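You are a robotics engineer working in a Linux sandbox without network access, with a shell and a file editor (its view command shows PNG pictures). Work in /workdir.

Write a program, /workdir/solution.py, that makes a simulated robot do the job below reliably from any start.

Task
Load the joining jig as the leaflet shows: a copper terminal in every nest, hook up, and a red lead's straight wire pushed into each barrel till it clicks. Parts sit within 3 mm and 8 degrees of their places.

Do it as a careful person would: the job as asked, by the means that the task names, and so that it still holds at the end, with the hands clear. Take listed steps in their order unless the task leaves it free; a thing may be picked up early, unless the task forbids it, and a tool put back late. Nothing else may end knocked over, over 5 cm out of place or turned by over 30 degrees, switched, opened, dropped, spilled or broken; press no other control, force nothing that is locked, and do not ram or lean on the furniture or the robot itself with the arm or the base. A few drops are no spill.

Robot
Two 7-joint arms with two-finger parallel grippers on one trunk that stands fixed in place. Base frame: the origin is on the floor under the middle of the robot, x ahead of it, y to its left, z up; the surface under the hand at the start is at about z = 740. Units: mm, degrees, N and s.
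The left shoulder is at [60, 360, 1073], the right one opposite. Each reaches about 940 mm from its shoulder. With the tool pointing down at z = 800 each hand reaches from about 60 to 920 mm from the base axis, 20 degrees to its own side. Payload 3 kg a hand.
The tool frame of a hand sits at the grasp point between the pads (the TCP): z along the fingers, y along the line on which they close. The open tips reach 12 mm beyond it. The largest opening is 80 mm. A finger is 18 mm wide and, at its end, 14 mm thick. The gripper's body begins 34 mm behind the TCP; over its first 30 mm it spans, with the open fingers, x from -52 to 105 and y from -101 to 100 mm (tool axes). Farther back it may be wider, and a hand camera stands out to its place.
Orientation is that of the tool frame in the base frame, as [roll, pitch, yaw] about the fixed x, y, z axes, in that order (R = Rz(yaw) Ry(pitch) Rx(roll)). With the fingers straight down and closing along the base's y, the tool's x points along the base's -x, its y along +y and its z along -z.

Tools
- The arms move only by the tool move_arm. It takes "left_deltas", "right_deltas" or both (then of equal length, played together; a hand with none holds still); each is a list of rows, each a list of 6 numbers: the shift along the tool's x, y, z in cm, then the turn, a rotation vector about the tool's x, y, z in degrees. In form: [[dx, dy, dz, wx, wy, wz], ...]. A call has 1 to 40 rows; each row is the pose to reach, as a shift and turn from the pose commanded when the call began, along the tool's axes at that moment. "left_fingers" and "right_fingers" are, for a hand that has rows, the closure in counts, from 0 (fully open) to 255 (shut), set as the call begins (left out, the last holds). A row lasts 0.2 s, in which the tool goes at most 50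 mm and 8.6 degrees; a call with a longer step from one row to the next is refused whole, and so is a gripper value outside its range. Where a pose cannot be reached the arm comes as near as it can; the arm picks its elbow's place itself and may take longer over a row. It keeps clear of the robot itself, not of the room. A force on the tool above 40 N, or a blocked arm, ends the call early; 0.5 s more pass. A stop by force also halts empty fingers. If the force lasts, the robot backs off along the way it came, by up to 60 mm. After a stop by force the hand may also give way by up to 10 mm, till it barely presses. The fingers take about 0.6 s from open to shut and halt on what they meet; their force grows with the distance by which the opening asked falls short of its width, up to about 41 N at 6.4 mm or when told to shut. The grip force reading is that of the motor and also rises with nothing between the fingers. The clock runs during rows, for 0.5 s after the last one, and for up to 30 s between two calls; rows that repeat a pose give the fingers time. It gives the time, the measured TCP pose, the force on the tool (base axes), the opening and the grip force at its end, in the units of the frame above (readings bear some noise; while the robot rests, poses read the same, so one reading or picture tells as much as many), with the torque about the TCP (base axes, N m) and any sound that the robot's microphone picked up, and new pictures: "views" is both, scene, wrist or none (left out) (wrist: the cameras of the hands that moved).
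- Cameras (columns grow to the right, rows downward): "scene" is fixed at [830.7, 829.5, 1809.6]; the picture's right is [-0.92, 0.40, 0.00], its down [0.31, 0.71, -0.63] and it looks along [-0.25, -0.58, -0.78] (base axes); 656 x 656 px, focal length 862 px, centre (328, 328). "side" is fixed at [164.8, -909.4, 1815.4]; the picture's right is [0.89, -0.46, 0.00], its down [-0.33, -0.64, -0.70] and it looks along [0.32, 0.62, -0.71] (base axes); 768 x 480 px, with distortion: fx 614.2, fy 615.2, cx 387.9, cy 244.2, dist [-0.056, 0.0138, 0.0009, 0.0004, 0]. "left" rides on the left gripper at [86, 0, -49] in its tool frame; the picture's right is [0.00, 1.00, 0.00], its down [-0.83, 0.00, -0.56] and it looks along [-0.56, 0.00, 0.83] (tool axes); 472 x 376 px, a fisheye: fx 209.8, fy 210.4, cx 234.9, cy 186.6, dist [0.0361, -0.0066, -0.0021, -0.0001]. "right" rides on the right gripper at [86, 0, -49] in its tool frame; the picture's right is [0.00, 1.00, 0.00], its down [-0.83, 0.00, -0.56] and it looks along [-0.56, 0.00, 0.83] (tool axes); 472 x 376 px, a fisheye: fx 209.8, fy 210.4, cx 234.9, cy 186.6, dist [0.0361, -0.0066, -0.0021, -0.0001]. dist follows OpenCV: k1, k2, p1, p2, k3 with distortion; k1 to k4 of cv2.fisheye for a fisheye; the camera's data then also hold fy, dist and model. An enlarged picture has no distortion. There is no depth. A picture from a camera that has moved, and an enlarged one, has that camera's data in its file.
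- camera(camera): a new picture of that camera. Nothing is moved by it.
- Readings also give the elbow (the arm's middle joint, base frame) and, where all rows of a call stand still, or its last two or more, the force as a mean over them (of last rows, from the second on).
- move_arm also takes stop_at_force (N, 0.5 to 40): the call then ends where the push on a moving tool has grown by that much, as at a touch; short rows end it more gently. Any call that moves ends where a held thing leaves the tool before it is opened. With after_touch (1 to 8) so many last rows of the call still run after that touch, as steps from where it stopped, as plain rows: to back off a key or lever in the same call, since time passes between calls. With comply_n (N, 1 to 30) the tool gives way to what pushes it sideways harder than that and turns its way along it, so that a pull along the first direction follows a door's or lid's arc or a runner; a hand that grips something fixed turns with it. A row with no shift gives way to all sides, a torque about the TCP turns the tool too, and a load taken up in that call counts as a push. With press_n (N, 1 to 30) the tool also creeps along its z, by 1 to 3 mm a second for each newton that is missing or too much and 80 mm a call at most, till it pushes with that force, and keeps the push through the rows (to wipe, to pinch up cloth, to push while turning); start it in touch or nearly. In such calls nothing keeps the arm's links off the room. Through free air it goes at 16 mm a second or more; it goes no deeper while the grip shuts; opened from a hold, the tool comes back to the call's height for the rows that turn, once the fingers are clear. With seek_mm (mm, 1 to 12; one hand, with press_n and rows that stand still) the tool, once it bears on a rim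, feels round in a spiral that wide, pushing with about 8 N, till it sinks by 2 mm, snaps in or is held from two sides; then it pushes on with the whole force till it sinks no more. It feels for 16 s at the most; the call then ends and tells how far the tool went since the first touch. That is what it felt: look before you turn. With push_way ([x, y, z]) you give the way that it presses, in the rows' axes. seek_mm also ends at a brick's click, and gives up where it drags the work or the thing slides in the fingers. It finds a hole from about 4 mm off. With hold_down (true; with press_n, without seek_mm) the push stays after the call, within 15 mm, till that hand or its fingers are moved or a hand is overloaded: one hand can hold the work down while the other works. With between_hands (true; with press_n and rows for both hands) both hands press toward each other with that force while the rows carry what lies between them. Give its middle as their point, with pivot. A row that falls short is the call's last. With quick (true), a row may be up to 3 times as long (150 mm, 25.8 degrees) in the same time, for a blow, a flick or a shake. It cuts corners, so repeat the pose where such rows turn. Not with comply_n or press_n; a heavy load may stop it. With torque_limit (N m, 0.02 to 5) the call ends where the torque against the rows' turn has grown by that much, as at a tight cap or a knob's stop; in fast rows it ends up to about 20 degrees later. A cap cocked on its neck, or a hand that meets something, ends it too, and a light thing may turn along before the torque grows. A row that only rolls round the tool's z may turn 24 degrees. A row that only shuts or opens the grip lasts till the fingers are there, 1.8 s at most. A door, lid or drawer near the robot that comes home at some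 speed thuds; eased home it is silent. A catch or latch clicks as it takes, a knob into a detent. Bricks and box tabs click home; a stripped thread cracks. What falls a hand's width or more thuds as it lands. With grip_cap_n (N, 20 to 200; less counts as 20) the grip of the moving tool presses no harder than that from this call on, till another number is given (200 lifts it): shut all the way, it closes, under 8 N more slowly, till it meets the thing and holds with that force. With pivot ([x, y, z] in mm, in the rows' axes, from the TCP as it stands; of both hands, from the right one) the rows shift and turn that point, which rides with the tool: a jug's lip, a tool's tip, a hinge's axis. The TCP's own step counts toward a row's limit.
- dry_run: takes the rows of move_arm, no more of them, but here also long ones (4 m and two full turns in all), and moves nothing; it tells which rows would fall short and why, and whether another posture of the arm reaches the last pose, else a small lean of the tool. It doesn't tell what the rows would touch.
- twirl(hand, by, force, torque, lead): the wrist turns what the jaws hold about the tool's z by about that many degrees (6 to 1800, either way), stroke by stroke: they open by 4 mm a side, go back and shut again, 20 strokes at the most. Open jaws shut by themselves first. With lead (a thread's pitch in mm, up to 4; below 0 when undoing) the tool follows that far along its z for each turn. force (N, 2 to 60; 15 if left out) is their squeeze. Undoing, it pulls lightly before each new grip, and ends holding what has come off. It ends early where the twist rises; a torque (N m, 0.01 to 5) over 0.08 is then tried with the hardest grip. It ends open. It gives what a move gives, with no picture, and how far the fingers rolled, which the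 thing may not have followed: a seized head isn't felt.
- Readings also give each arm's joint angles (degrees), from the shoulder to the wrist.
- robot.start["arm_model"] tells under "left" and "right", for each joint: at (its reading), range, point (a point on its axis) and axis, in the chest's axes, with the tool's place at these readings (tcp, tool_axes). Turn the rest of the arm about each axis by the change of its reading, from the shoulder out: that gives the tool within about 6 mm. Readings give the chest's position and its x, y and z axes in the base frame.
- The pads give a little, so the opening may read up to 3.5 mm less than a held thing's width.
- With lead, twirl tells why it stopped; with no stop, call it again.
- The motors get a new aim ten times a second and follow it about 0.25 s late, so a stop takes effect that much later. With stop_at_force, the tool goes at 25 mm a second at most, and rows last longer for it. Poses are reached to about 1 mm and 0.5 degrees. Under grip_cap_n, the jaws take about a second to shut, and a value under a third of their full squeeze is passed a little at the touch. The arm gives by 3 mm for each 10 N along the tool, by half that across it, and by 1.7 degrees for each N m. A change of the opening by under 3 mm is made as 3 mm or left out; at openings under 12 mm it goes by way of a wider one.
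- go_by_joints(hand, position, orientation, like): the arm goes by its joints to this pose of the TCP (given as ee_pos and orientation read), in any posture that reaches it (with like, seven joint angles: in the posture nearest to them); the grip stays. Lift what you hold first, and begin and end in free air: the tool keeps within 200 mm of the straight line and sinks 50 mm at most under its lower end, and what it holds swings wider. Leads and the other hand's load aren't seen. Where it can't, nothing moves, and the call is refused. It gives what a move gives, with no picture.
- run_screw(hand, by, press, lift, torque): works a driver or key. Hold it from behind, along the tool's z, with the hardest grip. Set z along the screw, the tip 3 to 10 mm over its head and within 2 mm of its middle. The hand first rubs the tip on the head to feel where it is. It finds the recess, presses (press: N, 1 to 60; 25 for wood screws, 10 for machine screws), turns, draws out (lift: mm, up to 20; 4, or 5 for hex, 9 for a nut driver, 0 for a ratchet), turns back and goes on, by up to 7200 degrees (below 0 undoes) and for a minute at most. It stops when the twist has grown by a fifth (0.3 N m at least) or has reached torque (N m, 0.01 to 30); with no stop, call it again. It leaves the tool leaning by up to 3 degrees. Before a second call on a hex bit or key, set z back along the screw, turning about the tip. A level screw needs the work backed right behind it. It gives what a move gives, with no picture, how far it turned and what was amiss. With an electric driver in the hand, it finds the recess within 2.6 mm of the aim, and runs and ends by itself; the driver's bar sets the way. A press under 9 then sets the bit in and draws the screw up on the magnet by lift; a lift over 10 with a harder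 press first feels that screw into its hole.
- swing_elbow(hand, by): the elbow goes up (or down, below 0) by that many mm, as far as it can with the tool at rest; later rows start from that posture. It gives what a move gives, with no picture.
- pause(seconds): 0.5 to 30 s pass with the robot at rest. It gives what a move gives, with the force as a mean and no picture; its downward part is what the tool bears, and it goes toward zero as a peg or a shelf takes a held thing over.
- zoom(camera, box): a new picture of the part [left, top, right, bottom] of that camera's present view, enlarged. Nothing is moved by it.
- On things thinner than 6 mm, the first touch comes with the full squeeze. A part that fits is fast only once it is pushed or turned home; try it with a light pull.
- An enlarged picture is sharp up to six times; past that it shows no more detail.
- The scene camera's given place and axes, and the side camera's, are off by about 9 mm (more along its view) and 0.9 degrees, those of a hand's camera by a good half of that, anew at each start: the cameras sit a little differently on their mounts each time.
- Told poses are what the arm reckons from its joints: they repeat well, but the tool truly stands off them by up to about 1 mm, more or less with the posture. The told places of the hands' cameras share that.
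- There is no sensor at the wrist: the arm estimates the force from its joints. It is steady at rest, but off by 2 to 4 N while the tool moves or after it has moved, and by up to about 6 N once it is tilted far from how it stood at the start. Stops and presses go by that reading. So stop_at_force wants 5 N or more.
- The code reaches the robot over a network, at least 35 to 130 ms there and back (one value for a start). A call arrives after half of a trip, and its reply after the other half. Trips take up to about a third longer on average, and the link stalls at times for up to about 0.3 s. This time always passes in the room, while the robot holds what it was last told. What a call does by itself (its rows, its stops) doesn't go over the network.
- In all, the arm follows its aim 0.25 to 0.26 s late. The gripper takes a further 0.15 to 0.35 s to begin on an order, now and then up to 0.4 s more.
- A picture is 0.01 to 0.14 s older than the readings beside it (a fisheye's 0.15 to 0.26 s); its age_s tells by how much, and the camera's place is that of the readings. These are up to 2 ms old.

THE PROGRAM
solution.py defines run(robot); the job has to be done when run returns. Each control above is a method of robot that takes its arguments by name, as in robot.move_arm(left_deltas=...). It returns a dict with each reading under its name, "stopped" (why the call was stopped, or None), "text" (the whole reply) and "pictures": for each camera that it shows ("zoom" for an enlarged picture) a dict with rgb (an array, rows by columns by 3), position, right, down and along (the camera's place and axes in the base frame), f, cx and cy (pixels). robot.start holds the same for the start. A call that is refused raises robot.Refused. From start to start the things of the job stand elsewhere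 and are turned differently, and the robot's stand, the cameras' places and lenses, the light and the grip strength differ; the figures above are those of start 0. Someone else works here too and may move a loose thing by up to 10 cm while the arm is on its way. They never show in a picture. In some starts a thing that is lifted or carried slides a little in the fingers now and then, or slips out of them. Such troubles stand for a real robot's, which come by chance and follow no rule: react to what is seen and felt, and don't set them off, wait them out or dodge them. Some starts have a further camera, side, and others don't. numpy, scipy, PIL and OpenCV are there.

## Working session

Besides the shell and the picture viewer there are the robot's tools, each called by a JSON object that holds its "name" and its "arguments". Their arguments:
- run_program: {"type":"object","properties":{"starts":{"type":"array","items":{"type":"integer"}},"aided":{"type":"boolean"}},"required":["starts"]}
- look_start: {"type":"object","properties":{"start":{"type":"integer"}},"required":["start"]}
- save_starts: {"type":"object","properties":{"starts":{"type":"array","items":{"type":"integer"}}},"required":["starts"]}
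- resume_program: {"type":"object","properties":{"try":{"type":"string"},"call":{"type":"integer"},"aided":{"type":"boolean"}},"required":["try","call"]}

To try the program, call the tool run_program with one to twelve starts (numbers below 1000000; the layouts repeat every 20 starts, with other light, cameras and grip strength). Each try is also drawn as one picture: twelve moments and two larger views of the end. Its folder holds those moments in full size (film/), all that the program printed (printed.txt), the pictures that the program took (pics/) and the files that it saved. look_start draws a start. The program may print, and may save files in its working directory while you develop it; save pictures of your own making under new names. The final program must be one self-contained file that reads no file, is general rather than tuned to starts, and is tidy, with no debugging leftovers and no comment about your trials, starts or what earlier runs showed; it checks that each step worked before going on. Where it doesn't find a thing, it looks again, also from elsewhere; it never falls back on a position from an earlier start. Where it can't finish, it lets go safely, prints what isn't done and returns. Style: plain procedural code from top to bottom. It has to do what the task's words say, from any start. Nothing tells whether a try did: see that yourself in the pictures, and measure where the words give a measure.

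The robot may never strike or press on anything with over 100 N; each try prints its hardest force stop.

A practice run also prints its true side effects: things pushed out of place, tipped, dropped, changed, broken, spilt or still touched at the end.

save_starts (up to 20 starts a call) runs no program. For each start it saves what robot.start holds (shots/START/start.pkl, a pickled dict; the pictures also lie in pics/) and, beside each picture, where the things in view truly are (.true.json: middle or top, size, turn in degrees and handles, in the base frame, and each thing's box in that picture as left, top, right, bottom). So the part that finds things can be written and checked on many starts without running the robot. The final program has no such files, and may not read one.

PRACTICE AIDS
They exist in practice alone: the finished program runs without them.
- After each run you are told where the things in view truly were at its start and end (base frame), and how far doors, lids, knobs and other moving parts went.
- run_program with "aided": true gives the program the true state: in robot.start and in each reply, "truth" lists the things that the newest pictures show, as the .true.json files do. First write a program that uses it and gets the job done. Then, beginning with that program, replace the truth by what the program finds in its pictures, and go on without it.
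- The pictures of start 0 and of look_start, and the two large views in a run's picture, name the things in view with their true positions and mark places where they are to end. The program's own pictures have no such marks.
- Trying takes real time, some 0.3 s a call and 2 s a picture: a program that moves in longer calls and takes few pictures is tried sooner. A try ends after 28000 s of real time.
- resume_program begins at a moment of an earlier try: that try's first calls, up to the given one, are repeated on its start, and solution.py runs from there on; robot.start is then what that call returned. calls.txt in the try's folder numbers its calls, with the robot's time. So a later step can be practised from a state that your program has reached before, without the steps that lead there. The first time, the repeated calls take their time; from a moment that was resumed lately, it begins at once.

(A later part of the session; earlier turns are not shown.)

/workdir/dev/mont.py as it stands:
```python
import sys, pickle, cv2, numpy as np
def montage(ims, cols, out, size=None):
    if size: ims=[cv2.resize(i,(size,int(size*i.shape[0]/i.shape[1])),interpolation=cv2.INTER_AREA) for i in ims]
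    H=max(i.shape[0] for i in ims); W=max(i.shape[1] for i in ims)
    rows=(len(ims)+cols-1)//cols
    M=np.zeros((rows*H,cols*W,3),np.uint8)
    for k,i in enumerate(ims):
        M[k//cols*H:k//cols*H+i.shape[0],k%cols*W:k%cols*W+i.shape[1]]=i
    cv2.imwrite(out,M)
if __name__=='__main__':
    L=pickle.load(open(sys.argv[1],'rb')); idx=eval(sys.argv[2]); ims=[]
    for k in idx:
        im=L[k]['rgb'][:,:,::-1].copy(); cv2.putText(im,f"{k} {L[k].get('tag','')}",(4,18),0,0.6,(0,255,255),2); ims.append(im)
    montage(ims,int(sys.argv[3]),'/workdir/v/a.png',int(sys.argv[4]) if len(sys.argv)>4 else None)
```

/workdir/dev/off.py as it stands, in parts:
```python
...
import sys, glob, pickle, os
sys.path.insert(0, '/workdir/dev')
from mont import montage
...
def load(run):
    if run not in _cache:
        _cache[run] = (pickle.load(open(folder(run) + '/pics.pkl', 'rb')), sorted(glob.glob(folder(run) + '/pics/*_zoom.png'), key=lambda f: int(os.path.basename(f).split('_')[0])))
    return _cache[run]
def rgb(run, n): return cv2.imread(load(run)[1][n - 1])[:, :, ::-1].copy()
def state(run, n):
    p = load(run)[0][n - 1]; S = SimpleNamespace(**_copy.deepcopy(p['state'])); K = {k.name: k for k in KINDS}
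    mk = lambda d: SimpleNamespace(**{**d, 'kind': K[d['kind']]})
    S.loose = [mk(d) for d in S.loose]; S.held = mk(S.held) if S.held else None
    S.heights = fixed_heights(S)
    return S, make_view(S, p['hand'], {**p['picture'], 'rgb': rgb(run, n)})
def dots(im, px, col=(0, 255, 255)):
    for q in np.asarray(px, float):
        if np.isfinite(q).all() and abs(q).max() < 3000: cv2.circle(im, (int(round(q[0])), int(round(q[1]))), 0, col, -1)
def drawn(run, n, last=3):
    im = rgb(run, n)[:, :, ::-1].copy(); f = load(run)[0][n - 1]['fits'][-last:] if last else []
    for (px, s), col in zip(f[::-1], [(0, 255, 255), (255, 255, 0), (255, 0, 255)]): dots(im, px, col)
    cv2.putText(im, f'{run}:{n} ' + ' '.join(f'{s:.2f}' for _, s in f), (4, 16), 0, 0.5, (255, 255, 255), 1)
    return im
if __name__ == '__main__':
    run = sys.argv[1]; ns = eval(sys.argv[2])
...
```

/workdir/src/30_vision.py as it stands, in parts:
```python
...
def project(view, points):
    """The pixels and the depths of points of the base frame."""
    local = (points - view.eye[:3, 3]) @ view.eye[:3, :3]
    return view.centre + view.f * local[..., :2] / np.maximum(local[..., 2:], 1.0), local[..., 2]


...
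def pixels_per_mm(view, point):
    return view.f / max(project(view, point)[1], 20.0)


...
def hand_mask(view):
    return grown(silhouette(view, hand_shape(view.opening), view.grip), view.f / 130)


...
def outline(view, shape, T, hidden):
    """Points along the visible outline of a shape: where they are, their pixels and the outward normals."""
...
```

View /workdir/runs/013_start20/film.png

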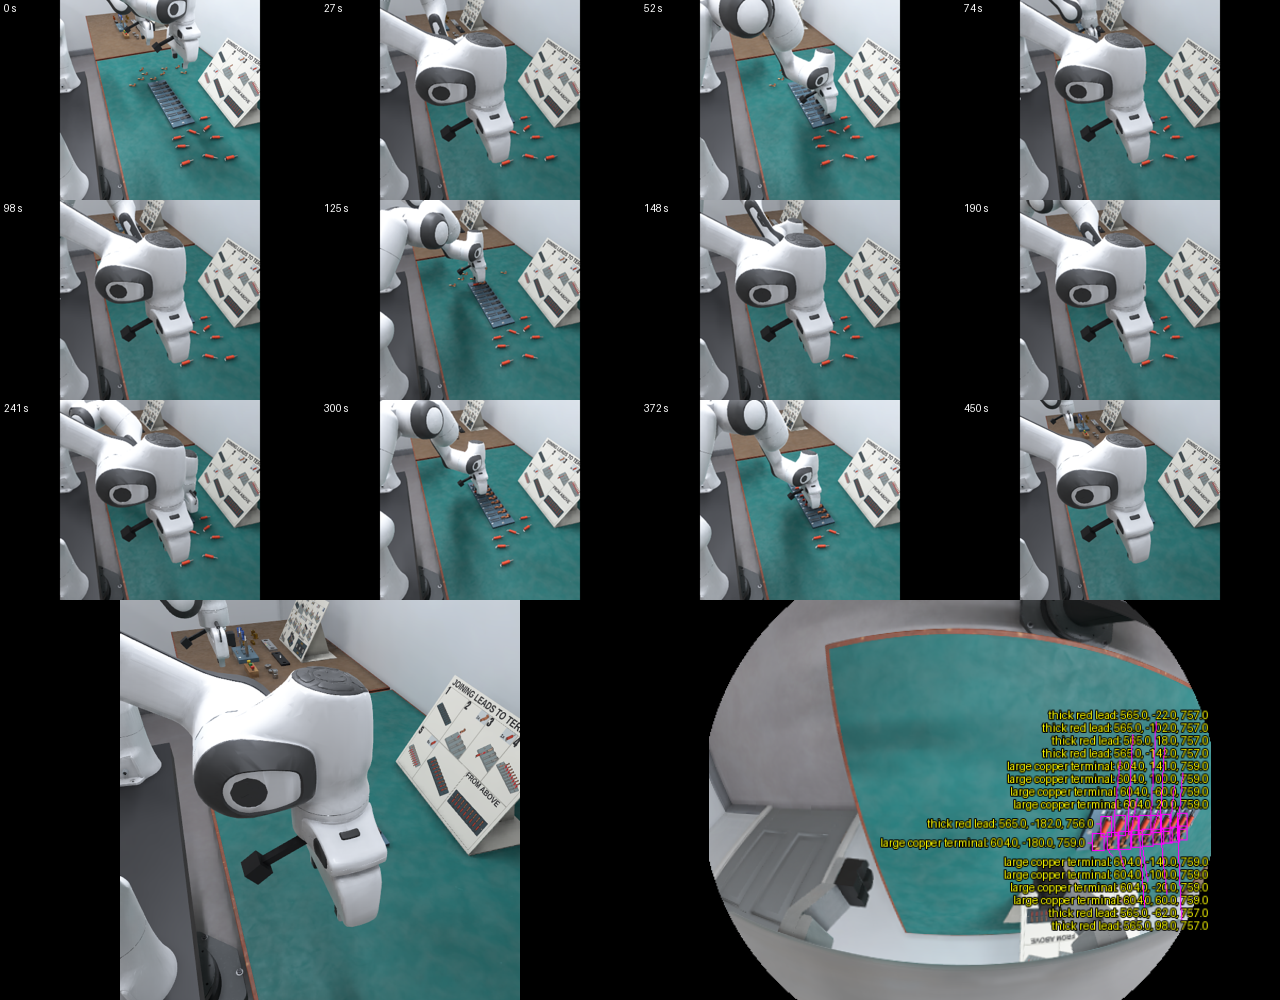

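```bash
cd /workdir && awk '/#17[2-9] |#18[0-9] |#20[0-9] |#21[0-9] |TROUBLE|RETRY|unknown|held|PLAN terminal [78]/' runs/013_start37/log.txt | awk '/PLAN terminal 7/{f=1} f' | cut -c1-260 | head -70
```

```text
PLAN terminal 7 left [449. 192. 745.  29.   0.   0.] direct {'point': (9.6, 0, 4.5), 'turn': 0, 'pitch': 0, 'roll': 0, 'opening': 24.5}
  #172 t=216 l n=2 to [457.8 196.2 776.2  29.2  -0.    0. ] err [ 0.4 -0.3  0.2  0.2 -0.   0.1] F [-0.6, 0.3, -0.6] w 24.7 0.0 J [ 14  20   6 148 -11  12  60]  
  #173 t=217 l n=4 to [457.8 196.2 759.2  29.2  -0.    0. ] err [-0.2 -0.4 -0.4  0.2 -0.   0.1] F [-0.3, -1.0, 2.3] w 24.7 0.0 J [ 15  23   5 148 -12  10  60] {'stop_at_force': 9} 
  #174 t=218 l n=1 to [457.8 196.2 759.2  29.2  -0.    0. ] err [-0.2 -0.4 -0.4  0.2 -0.   0.1] F [-0.2, -1.0, 2.1] w 11.6 22.8 J [ 15  23   5 148 -12  10  60] {'left_fingers': 255} 
  #175 t=222 l n=15 to [ 613.2 -139.6  787.2    0.1    0.     0.1] err [ 0.1 -0.  -0.7 -0.1 -0.   0. ] F [-0.4, -0.2, -0.7] w 11.4 23.3 J [ 33  58  13  73 -15  51  49]  
  #176 picture 60
held terminal [-1.69  0.65 -0.91 -0.14  5.04  1.2 ] 0.76
  #177 t=223 l n=2 to [ 614.  -139.5  777.7    0.3   -5.    -1.1] err [-0.1 -0.3  1.1 -0.2  0.2 -0.1] F [-0.8, -0.8, 0.7] w 11.4 23.0 J [ 34  56  12  78 -17  43  52]  
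  #178 t=224 l n=4 to [ 614.  -139.5  770.     0.3   -5.    -1.1] err [ 0.5 -0.4  7.9 -0.2  0.3 -0. ] F [-0.9, -0.9, 0.2] w 11.4 22.9 J [ 34  57  11  77 -17  44  52] {'stop_at_force': 9} STOP stopped in row 3 (left hand): the force on the tool changed by as mu
RETRY terminal 7
  #179 t=226 l n=4 to [ 614.  -140.   788.3    0.3   -5.    -1.1] err [ 0.8 -0.2  0.8 -0.2  0.3 -0.1] F [-1.7, -1.1, -0.8] w 11.4 23.3 J [ 34  56  12  78 -17  44  52]  
  #180 picture 61
held terminal [ 0.01 -0.18 -0.7   0.03 -1.57 -0.13] 0.93
held tight terminal [-0.92 -0.11  0.    0.   -0.01 -0.  ] 0.88
TROUBLE terminal 7 the terminal has moved in the fingers (call 180)
  #181 t=227 l n=4 to [ 614.1 -140.   818.4    0.3   -5.    -1.1] err [ 0.2 -0.2  0.5 -0.3  0.3 -0.1] F [0.6, 0.6, -0.5] w 11.4 23.1 J [ 33  52  12  79 -16  46  51]  
  #182 t=229 l n=5 to [ 463.5 -140.   797.8    0.4   -4.9   -1.2] err [ 0.1 -0.3  0.7 -0.2  0.   0.2] F [0.4, 0.4, -0.2] w 11.4 22.8 J [ 41  39  11 108 -19  32  65]  
  #183 picture 62
held terminal [ 1.81 -0.22 -1.36 -0.07 -1.62 -0.36] 0.97
  #184 t=230 l n=2 to [ 463.5 -140.   765.8    0.4   -4.9   -1.2] err [-0.1  0.   0.2 -0.3 -0.1  0.2] F [0.6, 0.2, 0.1] w 11.4 22.9 J [ 42  42  10 106 -20  29  66]  
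  #185 t=231 l n=6 to [ 463.5 -140.   754.8    0.4   -4.9   -1.2] err [ 0.4 -0.3  6.3 -0.3  0.   0.2] F [0.2, -0.6, 0.3] w 11.4 23.3 J [ 42  43   9 106 -20  29  66] {'stop_at_force': 6} STOP stopped in row 5 (left hand): the force on the tool changed by as muc
  #186 t=232 l n=1 to [ 463.5 -140.   761.1    0.4   -4.9   -1.2] err [-0.1 -0.2 -0.1 -0.3  0.   0.2] F [0.3, -0.6, 0.1] w 24.4 0.0 J [ 42  43   9 106 -20  29  66] {'left_fingers': 177} 
  #187 t=234 l n=4 to [ 463.5 -140.   791.1    0.4   -4.9   -1.2] err [ 0.6 -0.1 -0.3 -0.2  0.   0.2] F [-0.7, -0.5, -0.8] w 24.4 0.0 J [ 41  40  10 107 -19  31  65]  
  #188 picture 63
  #189 t=235 l n=5 to [560.5 -93.2 859.9 -20.    0.    0. ] err [-0.1  0.7 -0.2 -0.  -0.  -0.3] F [-0.6, -0.1, -1.4] w 80.0 0.1 J [ 26  38  18  98 -15  46  31] {'left_fingers': 0} 
PLAN terminal 7 left [778. 168. 745.  20.  -0.   0.] direct {'point': (9.6, 0, 4.5), 'turn': 0, 'pitch': -10, 'roll': 0, 'opening': 24.5}
held terminal [-0.62 -0.25 -0.1   0.03  0.18 -0.16] 0.81
held tight terminal [-0.79 -0.27 -0.    0.01  0.02 -0.02] 0.84
  #200 t=250 l n=1 to [ 613.3 -138.6  769.8    0.1   -9.9   -0.2] err [ 0.2  0.2 -0.   0.1 -0.  -0. ] F [-0.4, -1.3, 0.4] w 21.6 0.0 J [ 39  56   5  81 -18  37  55] {'left_fingers': 188} 
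  #201 t=251 l n=4 to [ 613.3 -138.6  799.8    0.1   -9.9   -0.2] err [-0.2 -0.1 -0.1  0.1 -0.  -0.1] F [-0.5, 0.0, -0.2] w 21.6 0.1 J [ 38  52   6  82 -17  39  54]  
  #202 picture 67
PLAN terminal 8 left [ 455. -140.  745.   -0.   -0.    0.] direct {'point': (9.6, 0, 4.5), 'turn': 0, 'pitch': 0, 'roll': 0, 'opening': 24.5}
  #203 t=253 l n=5 to [ 464.5 -139.8  789.1   -0.1   -0.     0. ] err [ 0.   0.1 -0.2 -0.1 -0.3  0.2] F [-0.4, -0.3, 0.1] w 24.6 0.0 J [ 39  41  12 105 -14  36  60] {'left_fingers': 177} 
  #204 picture 68
  #205 t=254 l n=2 to [ 463.2 -139.3  776.2   -0.    -0.     0. ] err [-0.4 -0.5  0.3 -0.2 -0.3  0.2] F [-0.5, -1.1, -0.1] w 24.6 0.1 J [ 40  42  12 104 -15  35  60]  
  #206 t=256 l n=4 to [ 463.2 -139.3  759.2   -0.    -0.     0. ] err [-0.1 -0.8  0.  -0.2 -0.3  0.2] F [1.1, -1.7, 0.8] w 24.6 0.0 J [ 40  44  11 103 -15  34  61] {'stop_at_force': 9} 
  #207 t=257 l n=1 to [ 463.2 -139.3  759.2   -0.    -0.     0. ] err [-0.  -0.6  0.1 -0.2 -0.  -0.3] F [1.1, -0.9, 0.3] w 11.6 22.6 J [ 40  44  12 104 -15  33  60] {'left_fingers': 255} 
  #208 t=258 l n=9 to [ 613.5 -179.5  787.7    0.1    0.1   -0.4] err [-134.3    8.    -1.5   -0.3    0.     0.3] F [-1.1, -0.5, -0.5] w 0.0 17.7 J [ 41  46  12  95 -14  40  60]  STOP stopped in row 4 (left hand): the held thing left the tool; the commanded po
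TROUBLE terminal 8 the part slipped out of the fingers (call 208)
  #209 t=259 l n=1 to [ 479.2 -171.7  786.4   -0.2    0.1   -0.1] err [ 0.  -0.1  0.1 -0.  -0.  -0.1] F [-1.2, -0.1, -0.6] w 21.1 0.0 J [ 41  46  12  96 -14  40  60] {'left_fingers': 188} 
  #210 t=261 l n=4 to [ 479.2 -171.7  816.4   -0.2    0.1   -0.1] err [-0.2  0.2  0.2 -0.  -0.1 -0.1] F [0.6, -0.6, -0.8] w 21.1 0.0 J [ 40  42  13  96 -13  42  59]  
  #211 t=262 l n=4 to [ 560.6 -133.2  859.8  -20.     0.     0. ] err [ 0.2  0.4 -0.3  0.2 -0.  -0.1] F [-0.2, 0.1, 0.0] w 80.0 0.1 J [ 31  43  16  89 -14  50  33] {'left_fingers': 0} 
  #212 picture 69
  #213 t=266 l n=16 to [380.  480.  999.7   0.    0.    0. ] err [-0.4 -1.1 -0.2 -0.1 -0.2 -0.3] F [0.6, -1.1, 0.3] w 80.0 0.0 J [-11 -32 -10 161  -7  51 -15]  
  #214 t=268 r n=8 to [ 379.5 -171.5  963.6    0.     0.     0. ] err [-0.5  0.6 -2.  -0.2 -0.1 -0.4] F [-0.7, -1.0, -0.3] w 80.0 0.0 J [ 12 -22  20 158  10  43  24] {'right_fingers': 0} 
  #215 t=269 r n=2 to [ 379.5 -171.5  963.6    0.     0.     0. ] err [ 0.4 -0.3  0.9  0.3 -0.   0.1] F [-0.7, 0.4, -0.2] w 80.0 0.1 J [ 13 -22  19 158  11  43  22]  
  #216 picture 70
  #217 t=272 r n=9 to [ 437.6 -147.6  853.8   55.     0.     0. ] err [-0.1 -0.6 -0.   0.1 -0.2  0.3] F [-0.9, -0.4, 0.5] w 80.0 0.0 J [ 13   6  16 150  -3  24 -24] {'right_fingers': 0} 
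  #218 picture 71
  #219 t=274 r n=11 to [ 429.6 -124.9  853.8  -15.     0.     0. ] err [ 0.3  0.   0.3 -0.  -0.  -0.1] F [0.2, 0.0, 0.0] w 80.0 0.0 J [ 22   7  10 149  -3  24  50] {'right_fingers': 0} 
unknown [ 458.3 -128.3  745.7]
unknown [256.9 370.8 745.7]
unknown [531.7 636.2 745.7]
held lead [-0.83  0.23  0.63  0.02  0.47 -0.09] 0.84
held tight lead [ 0.14  0.21  0.    0.    0.01 -0.02] 0.84
held lead [-0.75  0.46  0.08 -0.01  1.78 -0.07] 0.85
held tight lead [ 0.15  0.48  0.   -0.    0.02 -0.03] 0.86
held lead [-1.24  0.27  0.61  0.04  0.31 -0.2 ] 0.84
held tight lead [-0.37  0.24  0.    0.    0.01 -0.03] 0.84
held lead [-0.91  0.25  0.08  0.02  1.03  0.1 ] 0.86
held tight lead [-0.35  0.25  0.   -0.    0.01 -0.01] 0.84
held lead [-1.16  0.12  0.75  0.04  0.06 -0.08] 0.86
held tight lead [-0.21  0.07  0.    0.    0.02 -0.02] 0.86
held lead [ 2.61  0.24 -0.03 -0.    0.51  0.03] 0.84
held tight lead [ 2.82  0.24  0.    0.    0.01 -0.01] 0.84
held lead [-1.15  0.2   0.47  0.02  0.89 -0.08] 0.86
held tight lead [-0.21  0.2   0.    0.    0.02 -0.03] 0.88
```

```bash
cd /workdir && python3 dev/off.py 13_37 "[60,61,62,65,71,72]" 3 560 1
```

```text
(no output)
```

View /workdir/v/a.png

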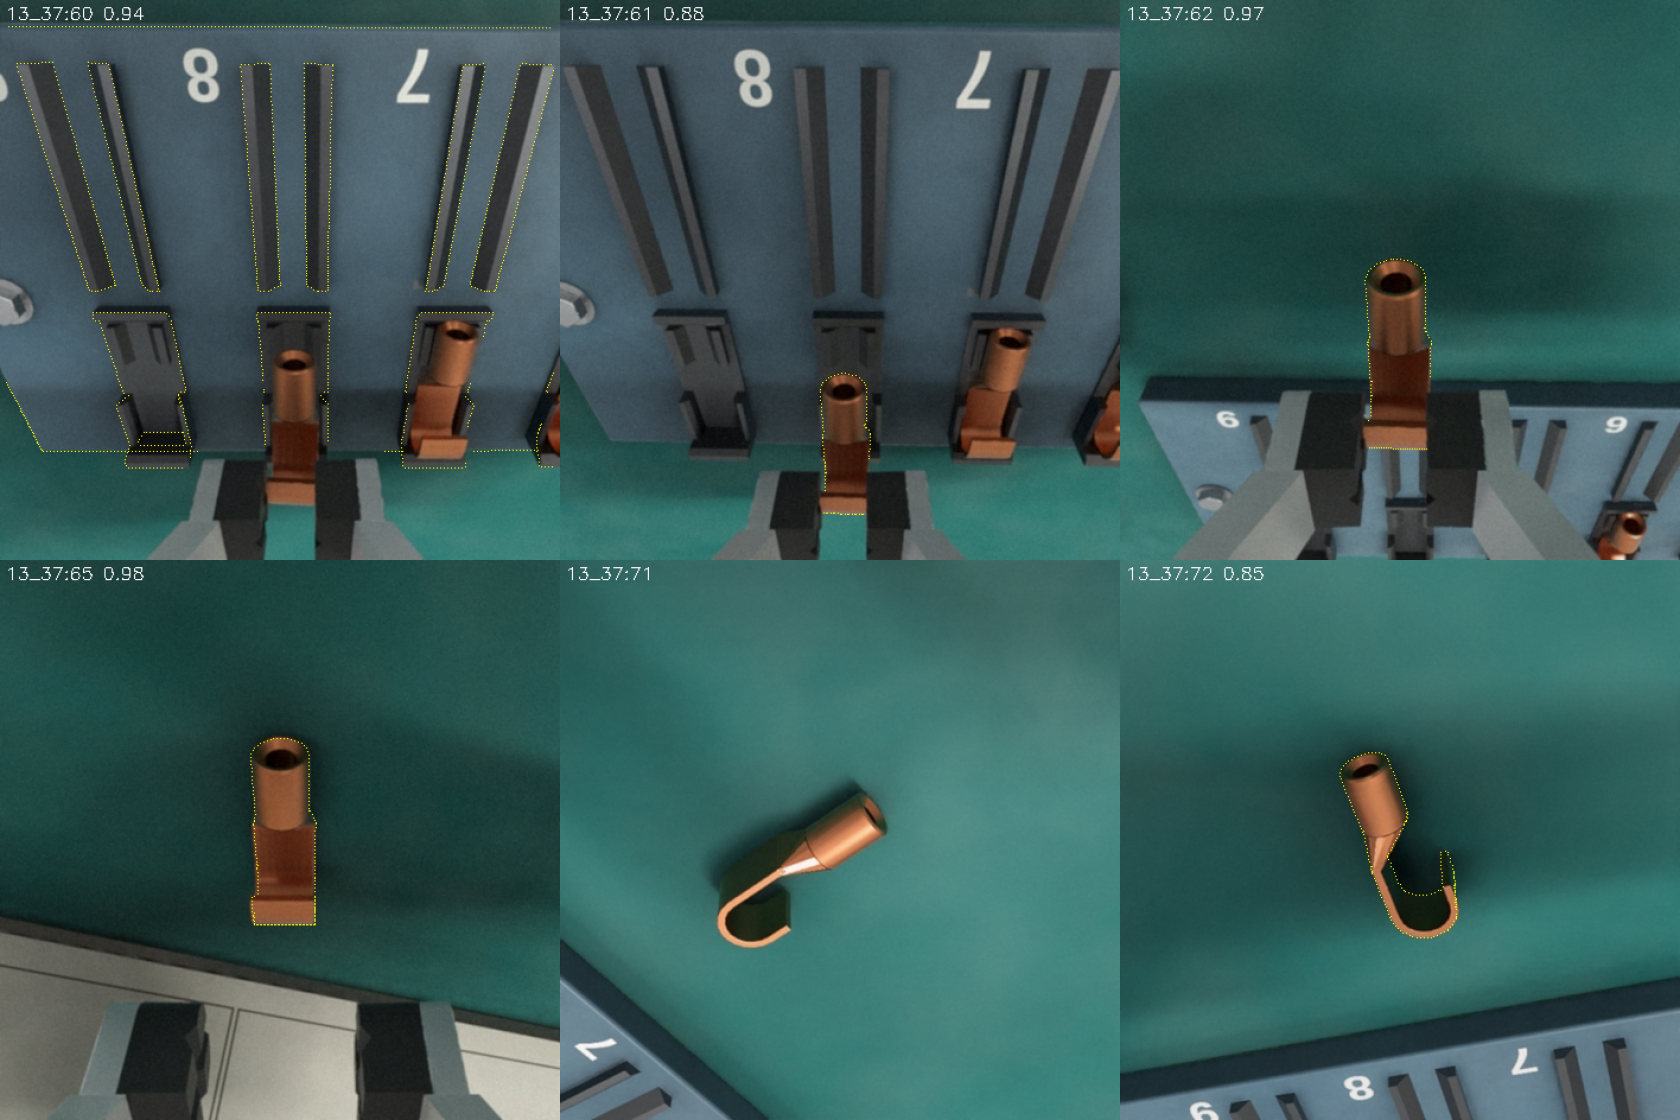

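```bash
cd /workdir && cat > dev/heldpics.py <<'EOF'
import sys; sys.path.insert(0,'/workdir/dev')
from off import *
def held_pics(run, name='terminal'):
    return [p['n'] for p in load(run)[0] if p['state']['held'] and p['state']['held']['kind'] == name]
def crop(view, point, half_mm, size, img=None):
    c = project(view, point)[0]; s = size / (2 * half_mm * pixels_per_mm(view, point))
    M = np.c_[s * np.eye(2), size / 2 - s * c]
    return cv2.warpAffine(view.rgb if img is None else img, M, (size, size), flags=cv2.INTER_CUBIC), M
if __name__ == '__main__':
    ims = []
    for run, n in eval(sys.argv[1]):
        S, view = state(run, n)
        T = view.grip @ S.held.pose
        im, M = crop(view, T[:3, 3], 22, 400, rgb(run, n))
        im = im[:, :, ::-1].copy()
        co = crop(view, T[:3, 3], 22, 400, view.cool)[0]
        co = cv2.applyColorMap(np.clip((co + 0.5) * 255, 0, 255).astype('u1'), cv2.COLORMAP_JET)
        px = outline(view, S.held.kind.body, T, hand_mask(view))[1]
        dots(co, px @ M[:, :2].T + M[:, 2], (0, 0, 0))
        cv2.putText(im, f'{run}:{n}', (4, 16), 0, 0.5, (255, 255, 255), 1)
        ims.append(np.vstack([im[:, 80:320], co[:, 80:320]]))
    cv2.imwrite('/workdir/v/a.png', np.hstack(ims))
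EOF
for r in 20 21 37 38; do echo == $r; grep -E '^(held( tight)? terminal|RETRY|TROUBLE|sits terminal|PLAN terminal)|picture' runs/013_start$r/log.txt | awk '/picture/{p=$3; next} /PLAN terminal/{print "PLAN",$3,$4,$(NF-4), ($0~/direct/)?"direct":"relay"; next} {print "   ",p,$0}' | awk '/PLAN/{c++} c<=14' | head -60 | cut -c1-100; done | grep -v 'sits' | head -150
```

```text
== 20
PLAN 0 left 0, direct
PLAN 0 left 0, direct
    39 held terminal [ 1.   -0.15 -0.73 -0.04 -2.84 -0.38] 0.94
    39 held tight terminal [ 0.05 -0.22  0.   -0.   -0.02 -0.04] 0.92
PLAN 1 left 0, direct
    45 held terminal [ 0.6  -0.26 -0.74  0.03  5.03 -0.59] 0.88
    46 TROUBLE terminal 1 the terminal does not sit right in station 2 (call 115)
PLAN 2 left 0, direct
    50 held terminal [-0.35 -0.23 -0.4  -0.02 -3.46 -0.42] 0.94
    50 held tight terminal [-0.58 -0.26  0.    0.   -0.01 -0.05] 0.88
PLAN 3 left 0, direct
    53 held terminal [ 0.11  0.07  0.15  0.01 -2.07  0.23] 0.91
    53 held tight terminal [ 0.65  0.08  0.    0.   -0.01  0.02] 0.84
PLAN 4 left 0, direct
    56 held terminal [ 0.26 -0.22 -0.17 -0.06 -3.13 -0.4 ] 0.94
    56 held tight terminal [ 0.42 -0.22  0.   -0.   -0.01 -0.04] 0.86
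PLAN 5 left 0, direct
    59 held terminal [ 0.02 -0.54 -0.21  0.08 -2.53 -0.95] 0.94
    59 held tight terminal [-0.05 -0.64  0.    0.02 -0.02 -0.1 ] 0.93
    60 TROUBLE terminal 5 the terminal does not sit right in station 6 (call 169)
PLAN 6 left 0, direct
    64 held terminal [ 0.3  -0.25 -0.24  0.19 -2.78 -0.33] 0.94
    64 held tight terminal [ 0.19 -0.34  0.    0.02 -0.02 -0.03] 0.92
PLAN 7 left 0, direct
    67 held terminal [-0.66  0.38  0.11 -0.26 -2.77  0.43] 0.93
    67 held tight terminal [-0.2   0.45  0.   -0.03 -0.01  0.04] 0.84
PLAN 8 left 0, direct
    70 held terminal [-1.34  0.2   0.14 -0.08 -2.19  0.29] 0.97
    70 held tight terminal [-0.86  0.24  0.   -0.01 -0.01  0.04] 0.89
== 21
PLAN 0 left 0, direct
    35 held terminal [ 0.37  0.07 -0.78  0.02 -0.41  0.08] 0.9
    35 held tight terminal [-0.89  0.08 -0.01 -0.    0.04  0.01] 0.86
PLAN 1 left 0, direct
    41 held terminal [-0.16  0.11 -0.7  -0.05 -0.13  0.09] 0.94
    41 held tight terminal [-1.22  0.08 -0.01 -0.01  0.04  0.01] 0.9
    41 RETRY terminal 1
    42 held terminal [ 0.65  0.14 -0.95 -0.09 -3.12  0.05] 0.91
    42 held tight terminal [-0.81  0.02 -0.    0.   -0.01  0.01] 0.81
PLAN 2 left 0, direct
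    45 held terminal [ 0.31  0.28  0.27 -0.1   1.25  0.49] 0.76
    45 held tight terminal [ 0.74  0.3  -0.   -0.01  0.03  0.06] 0.69
PLAN 3 left 0, direct
    48 held terminal [ 0.5   0.15 -0.31 -0.08  0.87  0.18] 0.87
    48 held tight terminal [-0.04  0.17 -0.01 -0.    0.05  0.03] 0.81
    48 RETRY terminal 3
    49 held terminal [ 1.05 -0.02 -0.66  0.    0.24 -0.01] 0.88
    49 held tight terminal [-0.09  0.08 -0.01 -0.    0.04  0.01] 0.8
    49 RETRY terminal 3
    50 held terminal [ 0.74  0.09 -0.63 -0.04  0.8   0.15] 0.86
    50 held tight terminal [-0.37  0.15 -0.01 -0.01  0.04  0.01] 0.74
    50 RETRY terminal 3
    50 TROUBLE terminal 3 the terminal did not go down into nest 4 (call 141)
    51 held terminal [ 2.01 -0.33 -1.21  0.03  0.4  -0.4 ] 0.98
PLAN 3 left 0, direct
    55 held terminal [ 0.64  0.15 -0.5  -0.06 -0.16  0.05] 0.89
    55 held tight terminal [-0.15  0.13 -0.01 -0.    0.04  0.02] 0.86
PLAN 4 left 0, direct
    58 held terminal [-0.44  0.4  -0.33 -0.13  0.79  0.63] 0.92
    58 held tight terminal [-0.97  0.43 -0.01 -0.01  0.05  0.07] 0.89
PLAN 5 left -10, direct
    61 held terminal [-1.99  0.55  0.87 -0.19  1.39  0.95] 0.85
    61 held tight terminal [-0.59  0.8   0.   -0.03  0.02  0.11] 0.84
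    61 RETRY terminal 5
    62 held terminal [-0.62  0.19  0.52 -0.15  0.59  0.37] 0.84
    62 held tight terminal [ 0.21  0.29  0.   -0.03 -0.    0.02] 0.84
PLAN 6 left -10, direct
    65 held terminal [-0.11  0.02  0.35  0.09  0.67 -0.09] 0.83
    65 held tight terminal [ 0.47 -0.03 -0.    0.01  0.01 -0.01] 0.84
PLAN 7 right 0, direct
    67 TROUBLE terminal 7 the part slipped out of the fingers (call 212)
PLAN 7 left 36, relay
PLAN 7 left 36, relay
PLAN 7 left 36, relay
PLAN 7 left 36, relay
PLAN 7 left 36, relay
== 37
PLAN 0 left 0, direct
    35 held terminal [ 0.56 -0.26 -0.13  0.2  -1.78 -0.47] 0.9
    35 held tight terminal [ 0.41 -0.26  0.    0.02 -0.02 -0.04] 0.91
PLAN 1 left 0, direct
PLAN 1 left 0, direct
    42 held terminal [-0.09  0.2  -0.63 -0.17 -1.9   0.2 ] 0.93
    42 held tight terminal [-0.91  0.29  0.   -0.02 -0.01  0.04] 0.92
PLAN 2 left 0, direct
    45 held terminal [-0.33  0.29 -0.36 -0.07 -3.09  0.5 ] 0.94
    45 held tight terminal [-0.6   0.41  0.   -0.02 -0.02  0.05] 0.91
PLAN 3 left 0, direct
    48 held terminal [ 0.61  0.14 -0.88  0.01 -1.6   0.27] 0.93
    48 held tight terminal [-0.5   0.26 -0.   -0.   -0.    0.04] 0.94
PLAN 4 left 0, direct
    51 held terminal [-0.37 -0.46  0.53  0.29 -0.96 -0.54] 0.89
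    51 held tight terminal [ 0.54 -0.54  0.    0.03 -0.   -0.07] 0.83
PLAN 5 left 0, direct
    54 held terminal [ 0.14 -0.29 -0.1   0.2  -1.17 -0.28] 0.92
    54 held tight terminal [ 0.05 -0.31  0.    0.02 -0.02 -0.03] 0.93
PLAN 6 left 0, direct
    57 held terminal [-0.23  0.19 -0.75 -0.27 -2.64 -0.32] 0.92
    57 held tight terminal [-1.15  0.2   0.   -0.03 -0.02 -0.03] 0.89
PLAN 7 left 0, direct
    60 held terminal [-1.69  0.65 -0.91 -0.14  5.04  1.2 ] 0.76
    60 RETRY terminal 7
    61 held terminal [ 0.01 -0.18 -0.7   0.03 -1.57 -0.13] 0.93
    61 held tight terminal [-0.92 -0.11  0.    0.   -0.01 -0.  ] 0.88
    61 TROUBLE terminal 7 the terminal has moved in the fingers (call 180)
    62 held terminal [ 1.81 -0.22 -1.36 -0.07 -1.62 -0.36] 0.97
PLAN 7 left -10, direct
    66 held terminal [-0.62 -0.25 -0.1   0.03  0.18 -0.16] 0.81
    66 held tight terminal [-0.79 -0.27 -0.    0.01  0.02 -0.02] 0.84
PLAN 8 left 0, direct
    68 TROUBLE terminal 8 the part slipped out of the fingers (call 208)
== 38
PLAN 0 left 0, direct
    35 held terminal [ 0.72 -0.09 -1.27  0.12 -0.78  0.08] 0.91
PLAN 1 right 0, direct
    41 held terminal [-0.52  0.13 -0.47 -0.09 -0.79 -0.11] 0.92
    41 held tight terminal [-1.14  0.15 -0.   -0.01  0.   -0.01] 0.92
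PLAN 2 left 0, direct
    44 held terminal [-0.45  0.13 -0.86 -0.04  1.01  0.1 ] 0.94
    44 held tight terminal [-1.89  0.11 -0.01 -0.    0.02  0.01] 0.82
    44 RETRY terminal 2
    45 held terminal [ 1.64  0.06 -1.06  0.01  0.34 -0.02] 0.92
    45 held tight terminal [ 0.02  0.05 -0.01 -0.    0.02  0.  ] 0.82
    45 RETRY terminal 2
    46 held terminal [ 1.67  0.03 -1.    0.01  0.45 -0.08] 0.91
    46 held tight terminal [ 0.05  0.03 -0.01 -0.    0.01 -0.01] 0.78
    46 RETRY terminal 2
    46 TROUBLE terminal 2 the terminal did not go down into nest 3 (call 126)
    47 held terminal [ 1.96  0.26 -1.5  -0.01  1.15  0.17] 0.97
PLAN 2 left -10, direct
PLAN 2 left 0, direct
    52 held terminal [ 1.14 -0.06 -1.28  0.04  4.62 -0.16] 0.85
PLAN 3 left 0, direct
    55 held terminal [-0.18  0.37  0.08 -0.19  0.68  0.37] 0.91
    55 held tight terminal [-0.09  0.43 -0.   -0.02  0.02  0.05] 0.92
PLAN 4 left 0, direct
    58 held terminal [-0.26  0.2  -0.19 -0.17  0.34  0.26] 0.91
    58 held tight terminal [-0.55  0.17 -0.   -0.02  0.02  0.03] 0.86
PLAN 5 left -10, direct
    61 held terminal [-0.69  0.09  0.37 -0.06  1.29 -0.07] 0.86
    61 held tight terminal [-0.23  0.11 -0.01 -0.01  0.04  0.01] 0.84
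    61 RETRY terminal 5
    62 held terminal [-0.4   0.3   0.2  -0.09  1.    0.4 ] 0.84
    62 held tight terminal [-0.13  0.35 -0.01 -0.01  0.04  0.03] 0.82
    62 RETRY terminal 5
    63 held terminal [ 0.69  0.02 -0.4  -0.    0.35  0.1 ] 0.82
    63 held tight terminal [ 0.33  0.02 -0.   -0.    0.03  0.01] 0.85
PLAN 6 right 0, direct
    66 held terminal [ 0.76 -0.08 -0.87 -0.   -0.98 -0.07] 0.94
```

```bash
cd /workdir && python3 dev/heldpics.py "[('13_20',39),('13_20',45),('13_37',60),('13_38',44),('13_38',52),('13_21',48),('13_38',47)]"; for r in 20 21 37 38; do grep -E '^held lead' runs/013_start$r/log.txt; done; awk '/picture 44$/,/picture 47$/' runs/013_start38/log.txt | cut -c1-200
```

```text
held lead [-1.57 -0.11  0.85  0.03 -0.27 -0.11] 0.88
held lead [-1.27 -0.08  1.06  0.01 -0.56 -0.09] 0.89
held lead [-0.43  0.2   0.57 -0.02 -0.61 -0.07] 0.87
held lead [ 0.68  0.03  0.69 -0.   -0.71  0.  ] 0.89
held lead [-0.91  0.05  0.7   0.01  0.07 -0.09] 0.92
held lead [-0.74  0.01  0.88  0.02 -0.23 -0.11] 0.89
held lead [ 0.11 -0.03  0.6   0.02 -0.26 -0.03] 0.88
held lead [-0.61  0.11  0.57 -0.01  0.13 -0.08] 0.89
held lead [ 0.21 -0.04  0.56  0.02 -0.86  0.05] 0.9
held lead [-0.8   0.3   0.55 -0.04 -0.98 -0.22] 0.87
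held lead [-0.77  0.32  0.18 -0.05  0.67 -0.15] 0.86
held lead [-0.28  0.2   0.53 -0.04 -0.56 -0.23] 0.88
held lead [-0.91  0.3   0.19 -0.06  0.7  -0.22] 0.83
held lead [-1.89  0.19  0.05 -0.03 -0.44 -0.19] 0.83
held lead [-0.14  0.01 -0.22  0.03  1.12 -0.16] 0.87
held lead [-0.69  0.22 -1.25 -0.02  1.68 -0.09] 0.88
held lead [ 0.41 -0.11 -0.6   0.1  -0.23 -0.1 ] 0.9
held lead [-0.66  0.15  0.59 -0.02  0.27 -0.21] 0.86
held lead [-1.05 -0.06  0.68  0.02  0.13 -0.2 ] 0.85
held lead [-0.57  0.19  0.23 -0.02 -0.26 -0.05] 0.85
held lead [-1.61  0.2   0.46 -0.02 -1.03 -0.15] 0.9
held lead [ 0.71  0.1   0.19  0.03  1.09 -0.06] 0.87
held lead [-0.83  0.23  0.63  0.02  0.47 -0.09] 0.84
held lead [-0.75  0.46  0.08 -0.01  1.78 -0.07] 0.85
held lead [-1.24  0.27  0.61  0.04  0.31 -0.2 ] 0.84
held lead [-0.91  0.25  0.08  0.02  1.03  0.1 ] 0.86
held lead [-1.16  0.12  0.75  0.04  0.06 -0.08] 0.86
held lead [ 2.61  0.24 -0.03 -0.    0.51  0.03] 0.84
held lead [-1.15  0.2   0.47  0.02  0.89 -0.08] 0.86
held lead [-1.35 -0.02  0.69  0.01 -0.56 -0.17] 0.88
held lead [-0.87 -0.12  0.6   0.03  0.46 -0.17] 0.88
held lead [ 0.09  0.05  0.44  0.01  0.1  -0.17] 0.88
held lead [-0.77 -0.36  0.94  0.08  0.34 -0.11] 0.89
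held lead [-0.84 -0.05  0.54  0.04  0.36 -0.16] 0.92
held lead [-0.34  0.1   0.43 -0.01  0.26 -0.22] 0.9
held lead [-0.45  0.07  0.44 -0.01  0.69 -0.18] 0.87
held lead [-0.61 -0.18  0.46  0.06 -0.6   0.18] 0.87
held lead [-0.63  0.01  0.42  0.02 -0.07 -0.01] 0.88
  #116 picture 44
held terminal [-0.45  0.13 -0.86 -0.04  1.01  0.1 ] 0.94
held tight terminal [-1.89  0.11 -0.01 -0.    0.02  0.01] 0.82
local_jig 2 [ 0.28 -0.12 -0.08 -0.07  0.03  0.02] 0.92
  #117 t=155 l n=3 to [664.9 -38.7 776.4   0.   -0.2   0. ] err [-0.8 -0.5  0.1 -0.1  0.1 -0. ] F [-0.2, -0.7, 0.6] w 11.2 38.8 J [36 54 -3 81  4 46 32]  
  #118 t=157 l n=4 to [664.9 -38.7 768.7   0.   -0.2   0. ] err [-1.1 -0.7  6.6 -0.1  0.1 -0. ] F [-0.5, -0.8, 0.0] w 11.2 38.3 J [36 54 -3 81  3 45 32] {'stop_at_force': 9} STOP stopped in row 4 (lef
RETRY terminal 2
  #119 t=159 l n=6 to [664.6 -38.6 786.5   0.1  -0.2   0. ] err [-0.8 -0.9  0.  -0.2  0.  -0. ] F [0.5, -0.8, -1.3] w 11.2 39.1 J [36 53 -3 81  3 46 32]  
  #120 picture 45
held terminal [ 1.64  0.06 -1.06  0.01  0.34 -0.02] 0.92
held tight terminal [ 0.02  0.05 -0.01 -0.    0.02  0.  ] 0.82
local_jig 2 [ 0.18 -0.13  0.   -0.08  0.02  0.01] 0.94
  #121 t=160 l n=3 to [664.7 -38.8 776.5   0.   -0.2   0. ] err [-0.9 -0.5  0.  -0.1  0.  -0. ] F [-0.1, 0.1, 0.4] w 11.2 39.0 J [36 54 -3 81  3 45 32]  
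  #122 t=161 l n=4 to [664.7 -38.8 768.8   0.   -0.2   0. ] err [-1.3 -0.4  6.  -0.1  0.1 -0. ] F [0.5, 0.4, -0.4] w 11.2 38.3 J [36 54 -3 81  3 45 32] {'stop_at_force': 9} STOP stopped in row 4 (left
RETRY terminal 2
  #123 t=163 l n=6 to [664.6 -38.6 786.5   0.1  -0.2   0. ] err [-0.7 -0.8  0.2 -0.2  0.  -0. ] F [0.1, 0.6, -1.3] w 11.2 38.7 J [36 53 -3 81  3 46 32]  
  #124 picture 46
held terminal [ 1.67  0.03 -1.    0.01  0.45 -0.08] 0.91
held tight terminal [ 0.05  0.03 -0.01 -0.    0.01 -0.01] 0.78
local_jig 2 [ 0.22 -0.13 -0.02 -0.1   0.03  0.03] 0.94
  #125 t=165 l n=3 to [664.7 -38.8 776.4  -0.   -0.2   0. ] err [-0.9 -0.4  0.6 -0.1  0.  -0. ] F [0.1, 0.7, 0.9] w 11.2 39.2 J [36 54 -3 81  3 45 32]  
  #126 t=166 l n=4 to [664.7 -38.8 768.7  -0.   -0.2   0. ] err [-1.2 -0.3  5.9 -0.1  0.1 -0. ] F [-0.1, 0.7, 0.5] w 11.2 38.9 J [36 54 -3 81  3 45 32] {'stop_at_force': 9} STOP stopped in row 4 (left
RETRY terminal 2
TROUBLE terminal 2 the terminal did not go down into nest 3 (call 126)
  #127 t=167 l n=4 to [664.7 -38.8 804.6  -0.   -0.2   0. ] err [-0.7 -0.7  0.6 -0.1  0.  -0. ] F [-0.6, -0.6, -1.9] w 11.2 39.2 J [36 51 -3 82  3 48 32]  
  #128 t=169 l n=5 to [513.4 -38.9 797.8   0.2  -0.2  -0. ] err [-0.9 -0.5  0.4 -0.3  0.1 -0.1] F [1.3, 0.5, -1.2] w 11.2 39.4 J [ 44  34  -2 115   2  31  40]  
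  #129 picture 47
```

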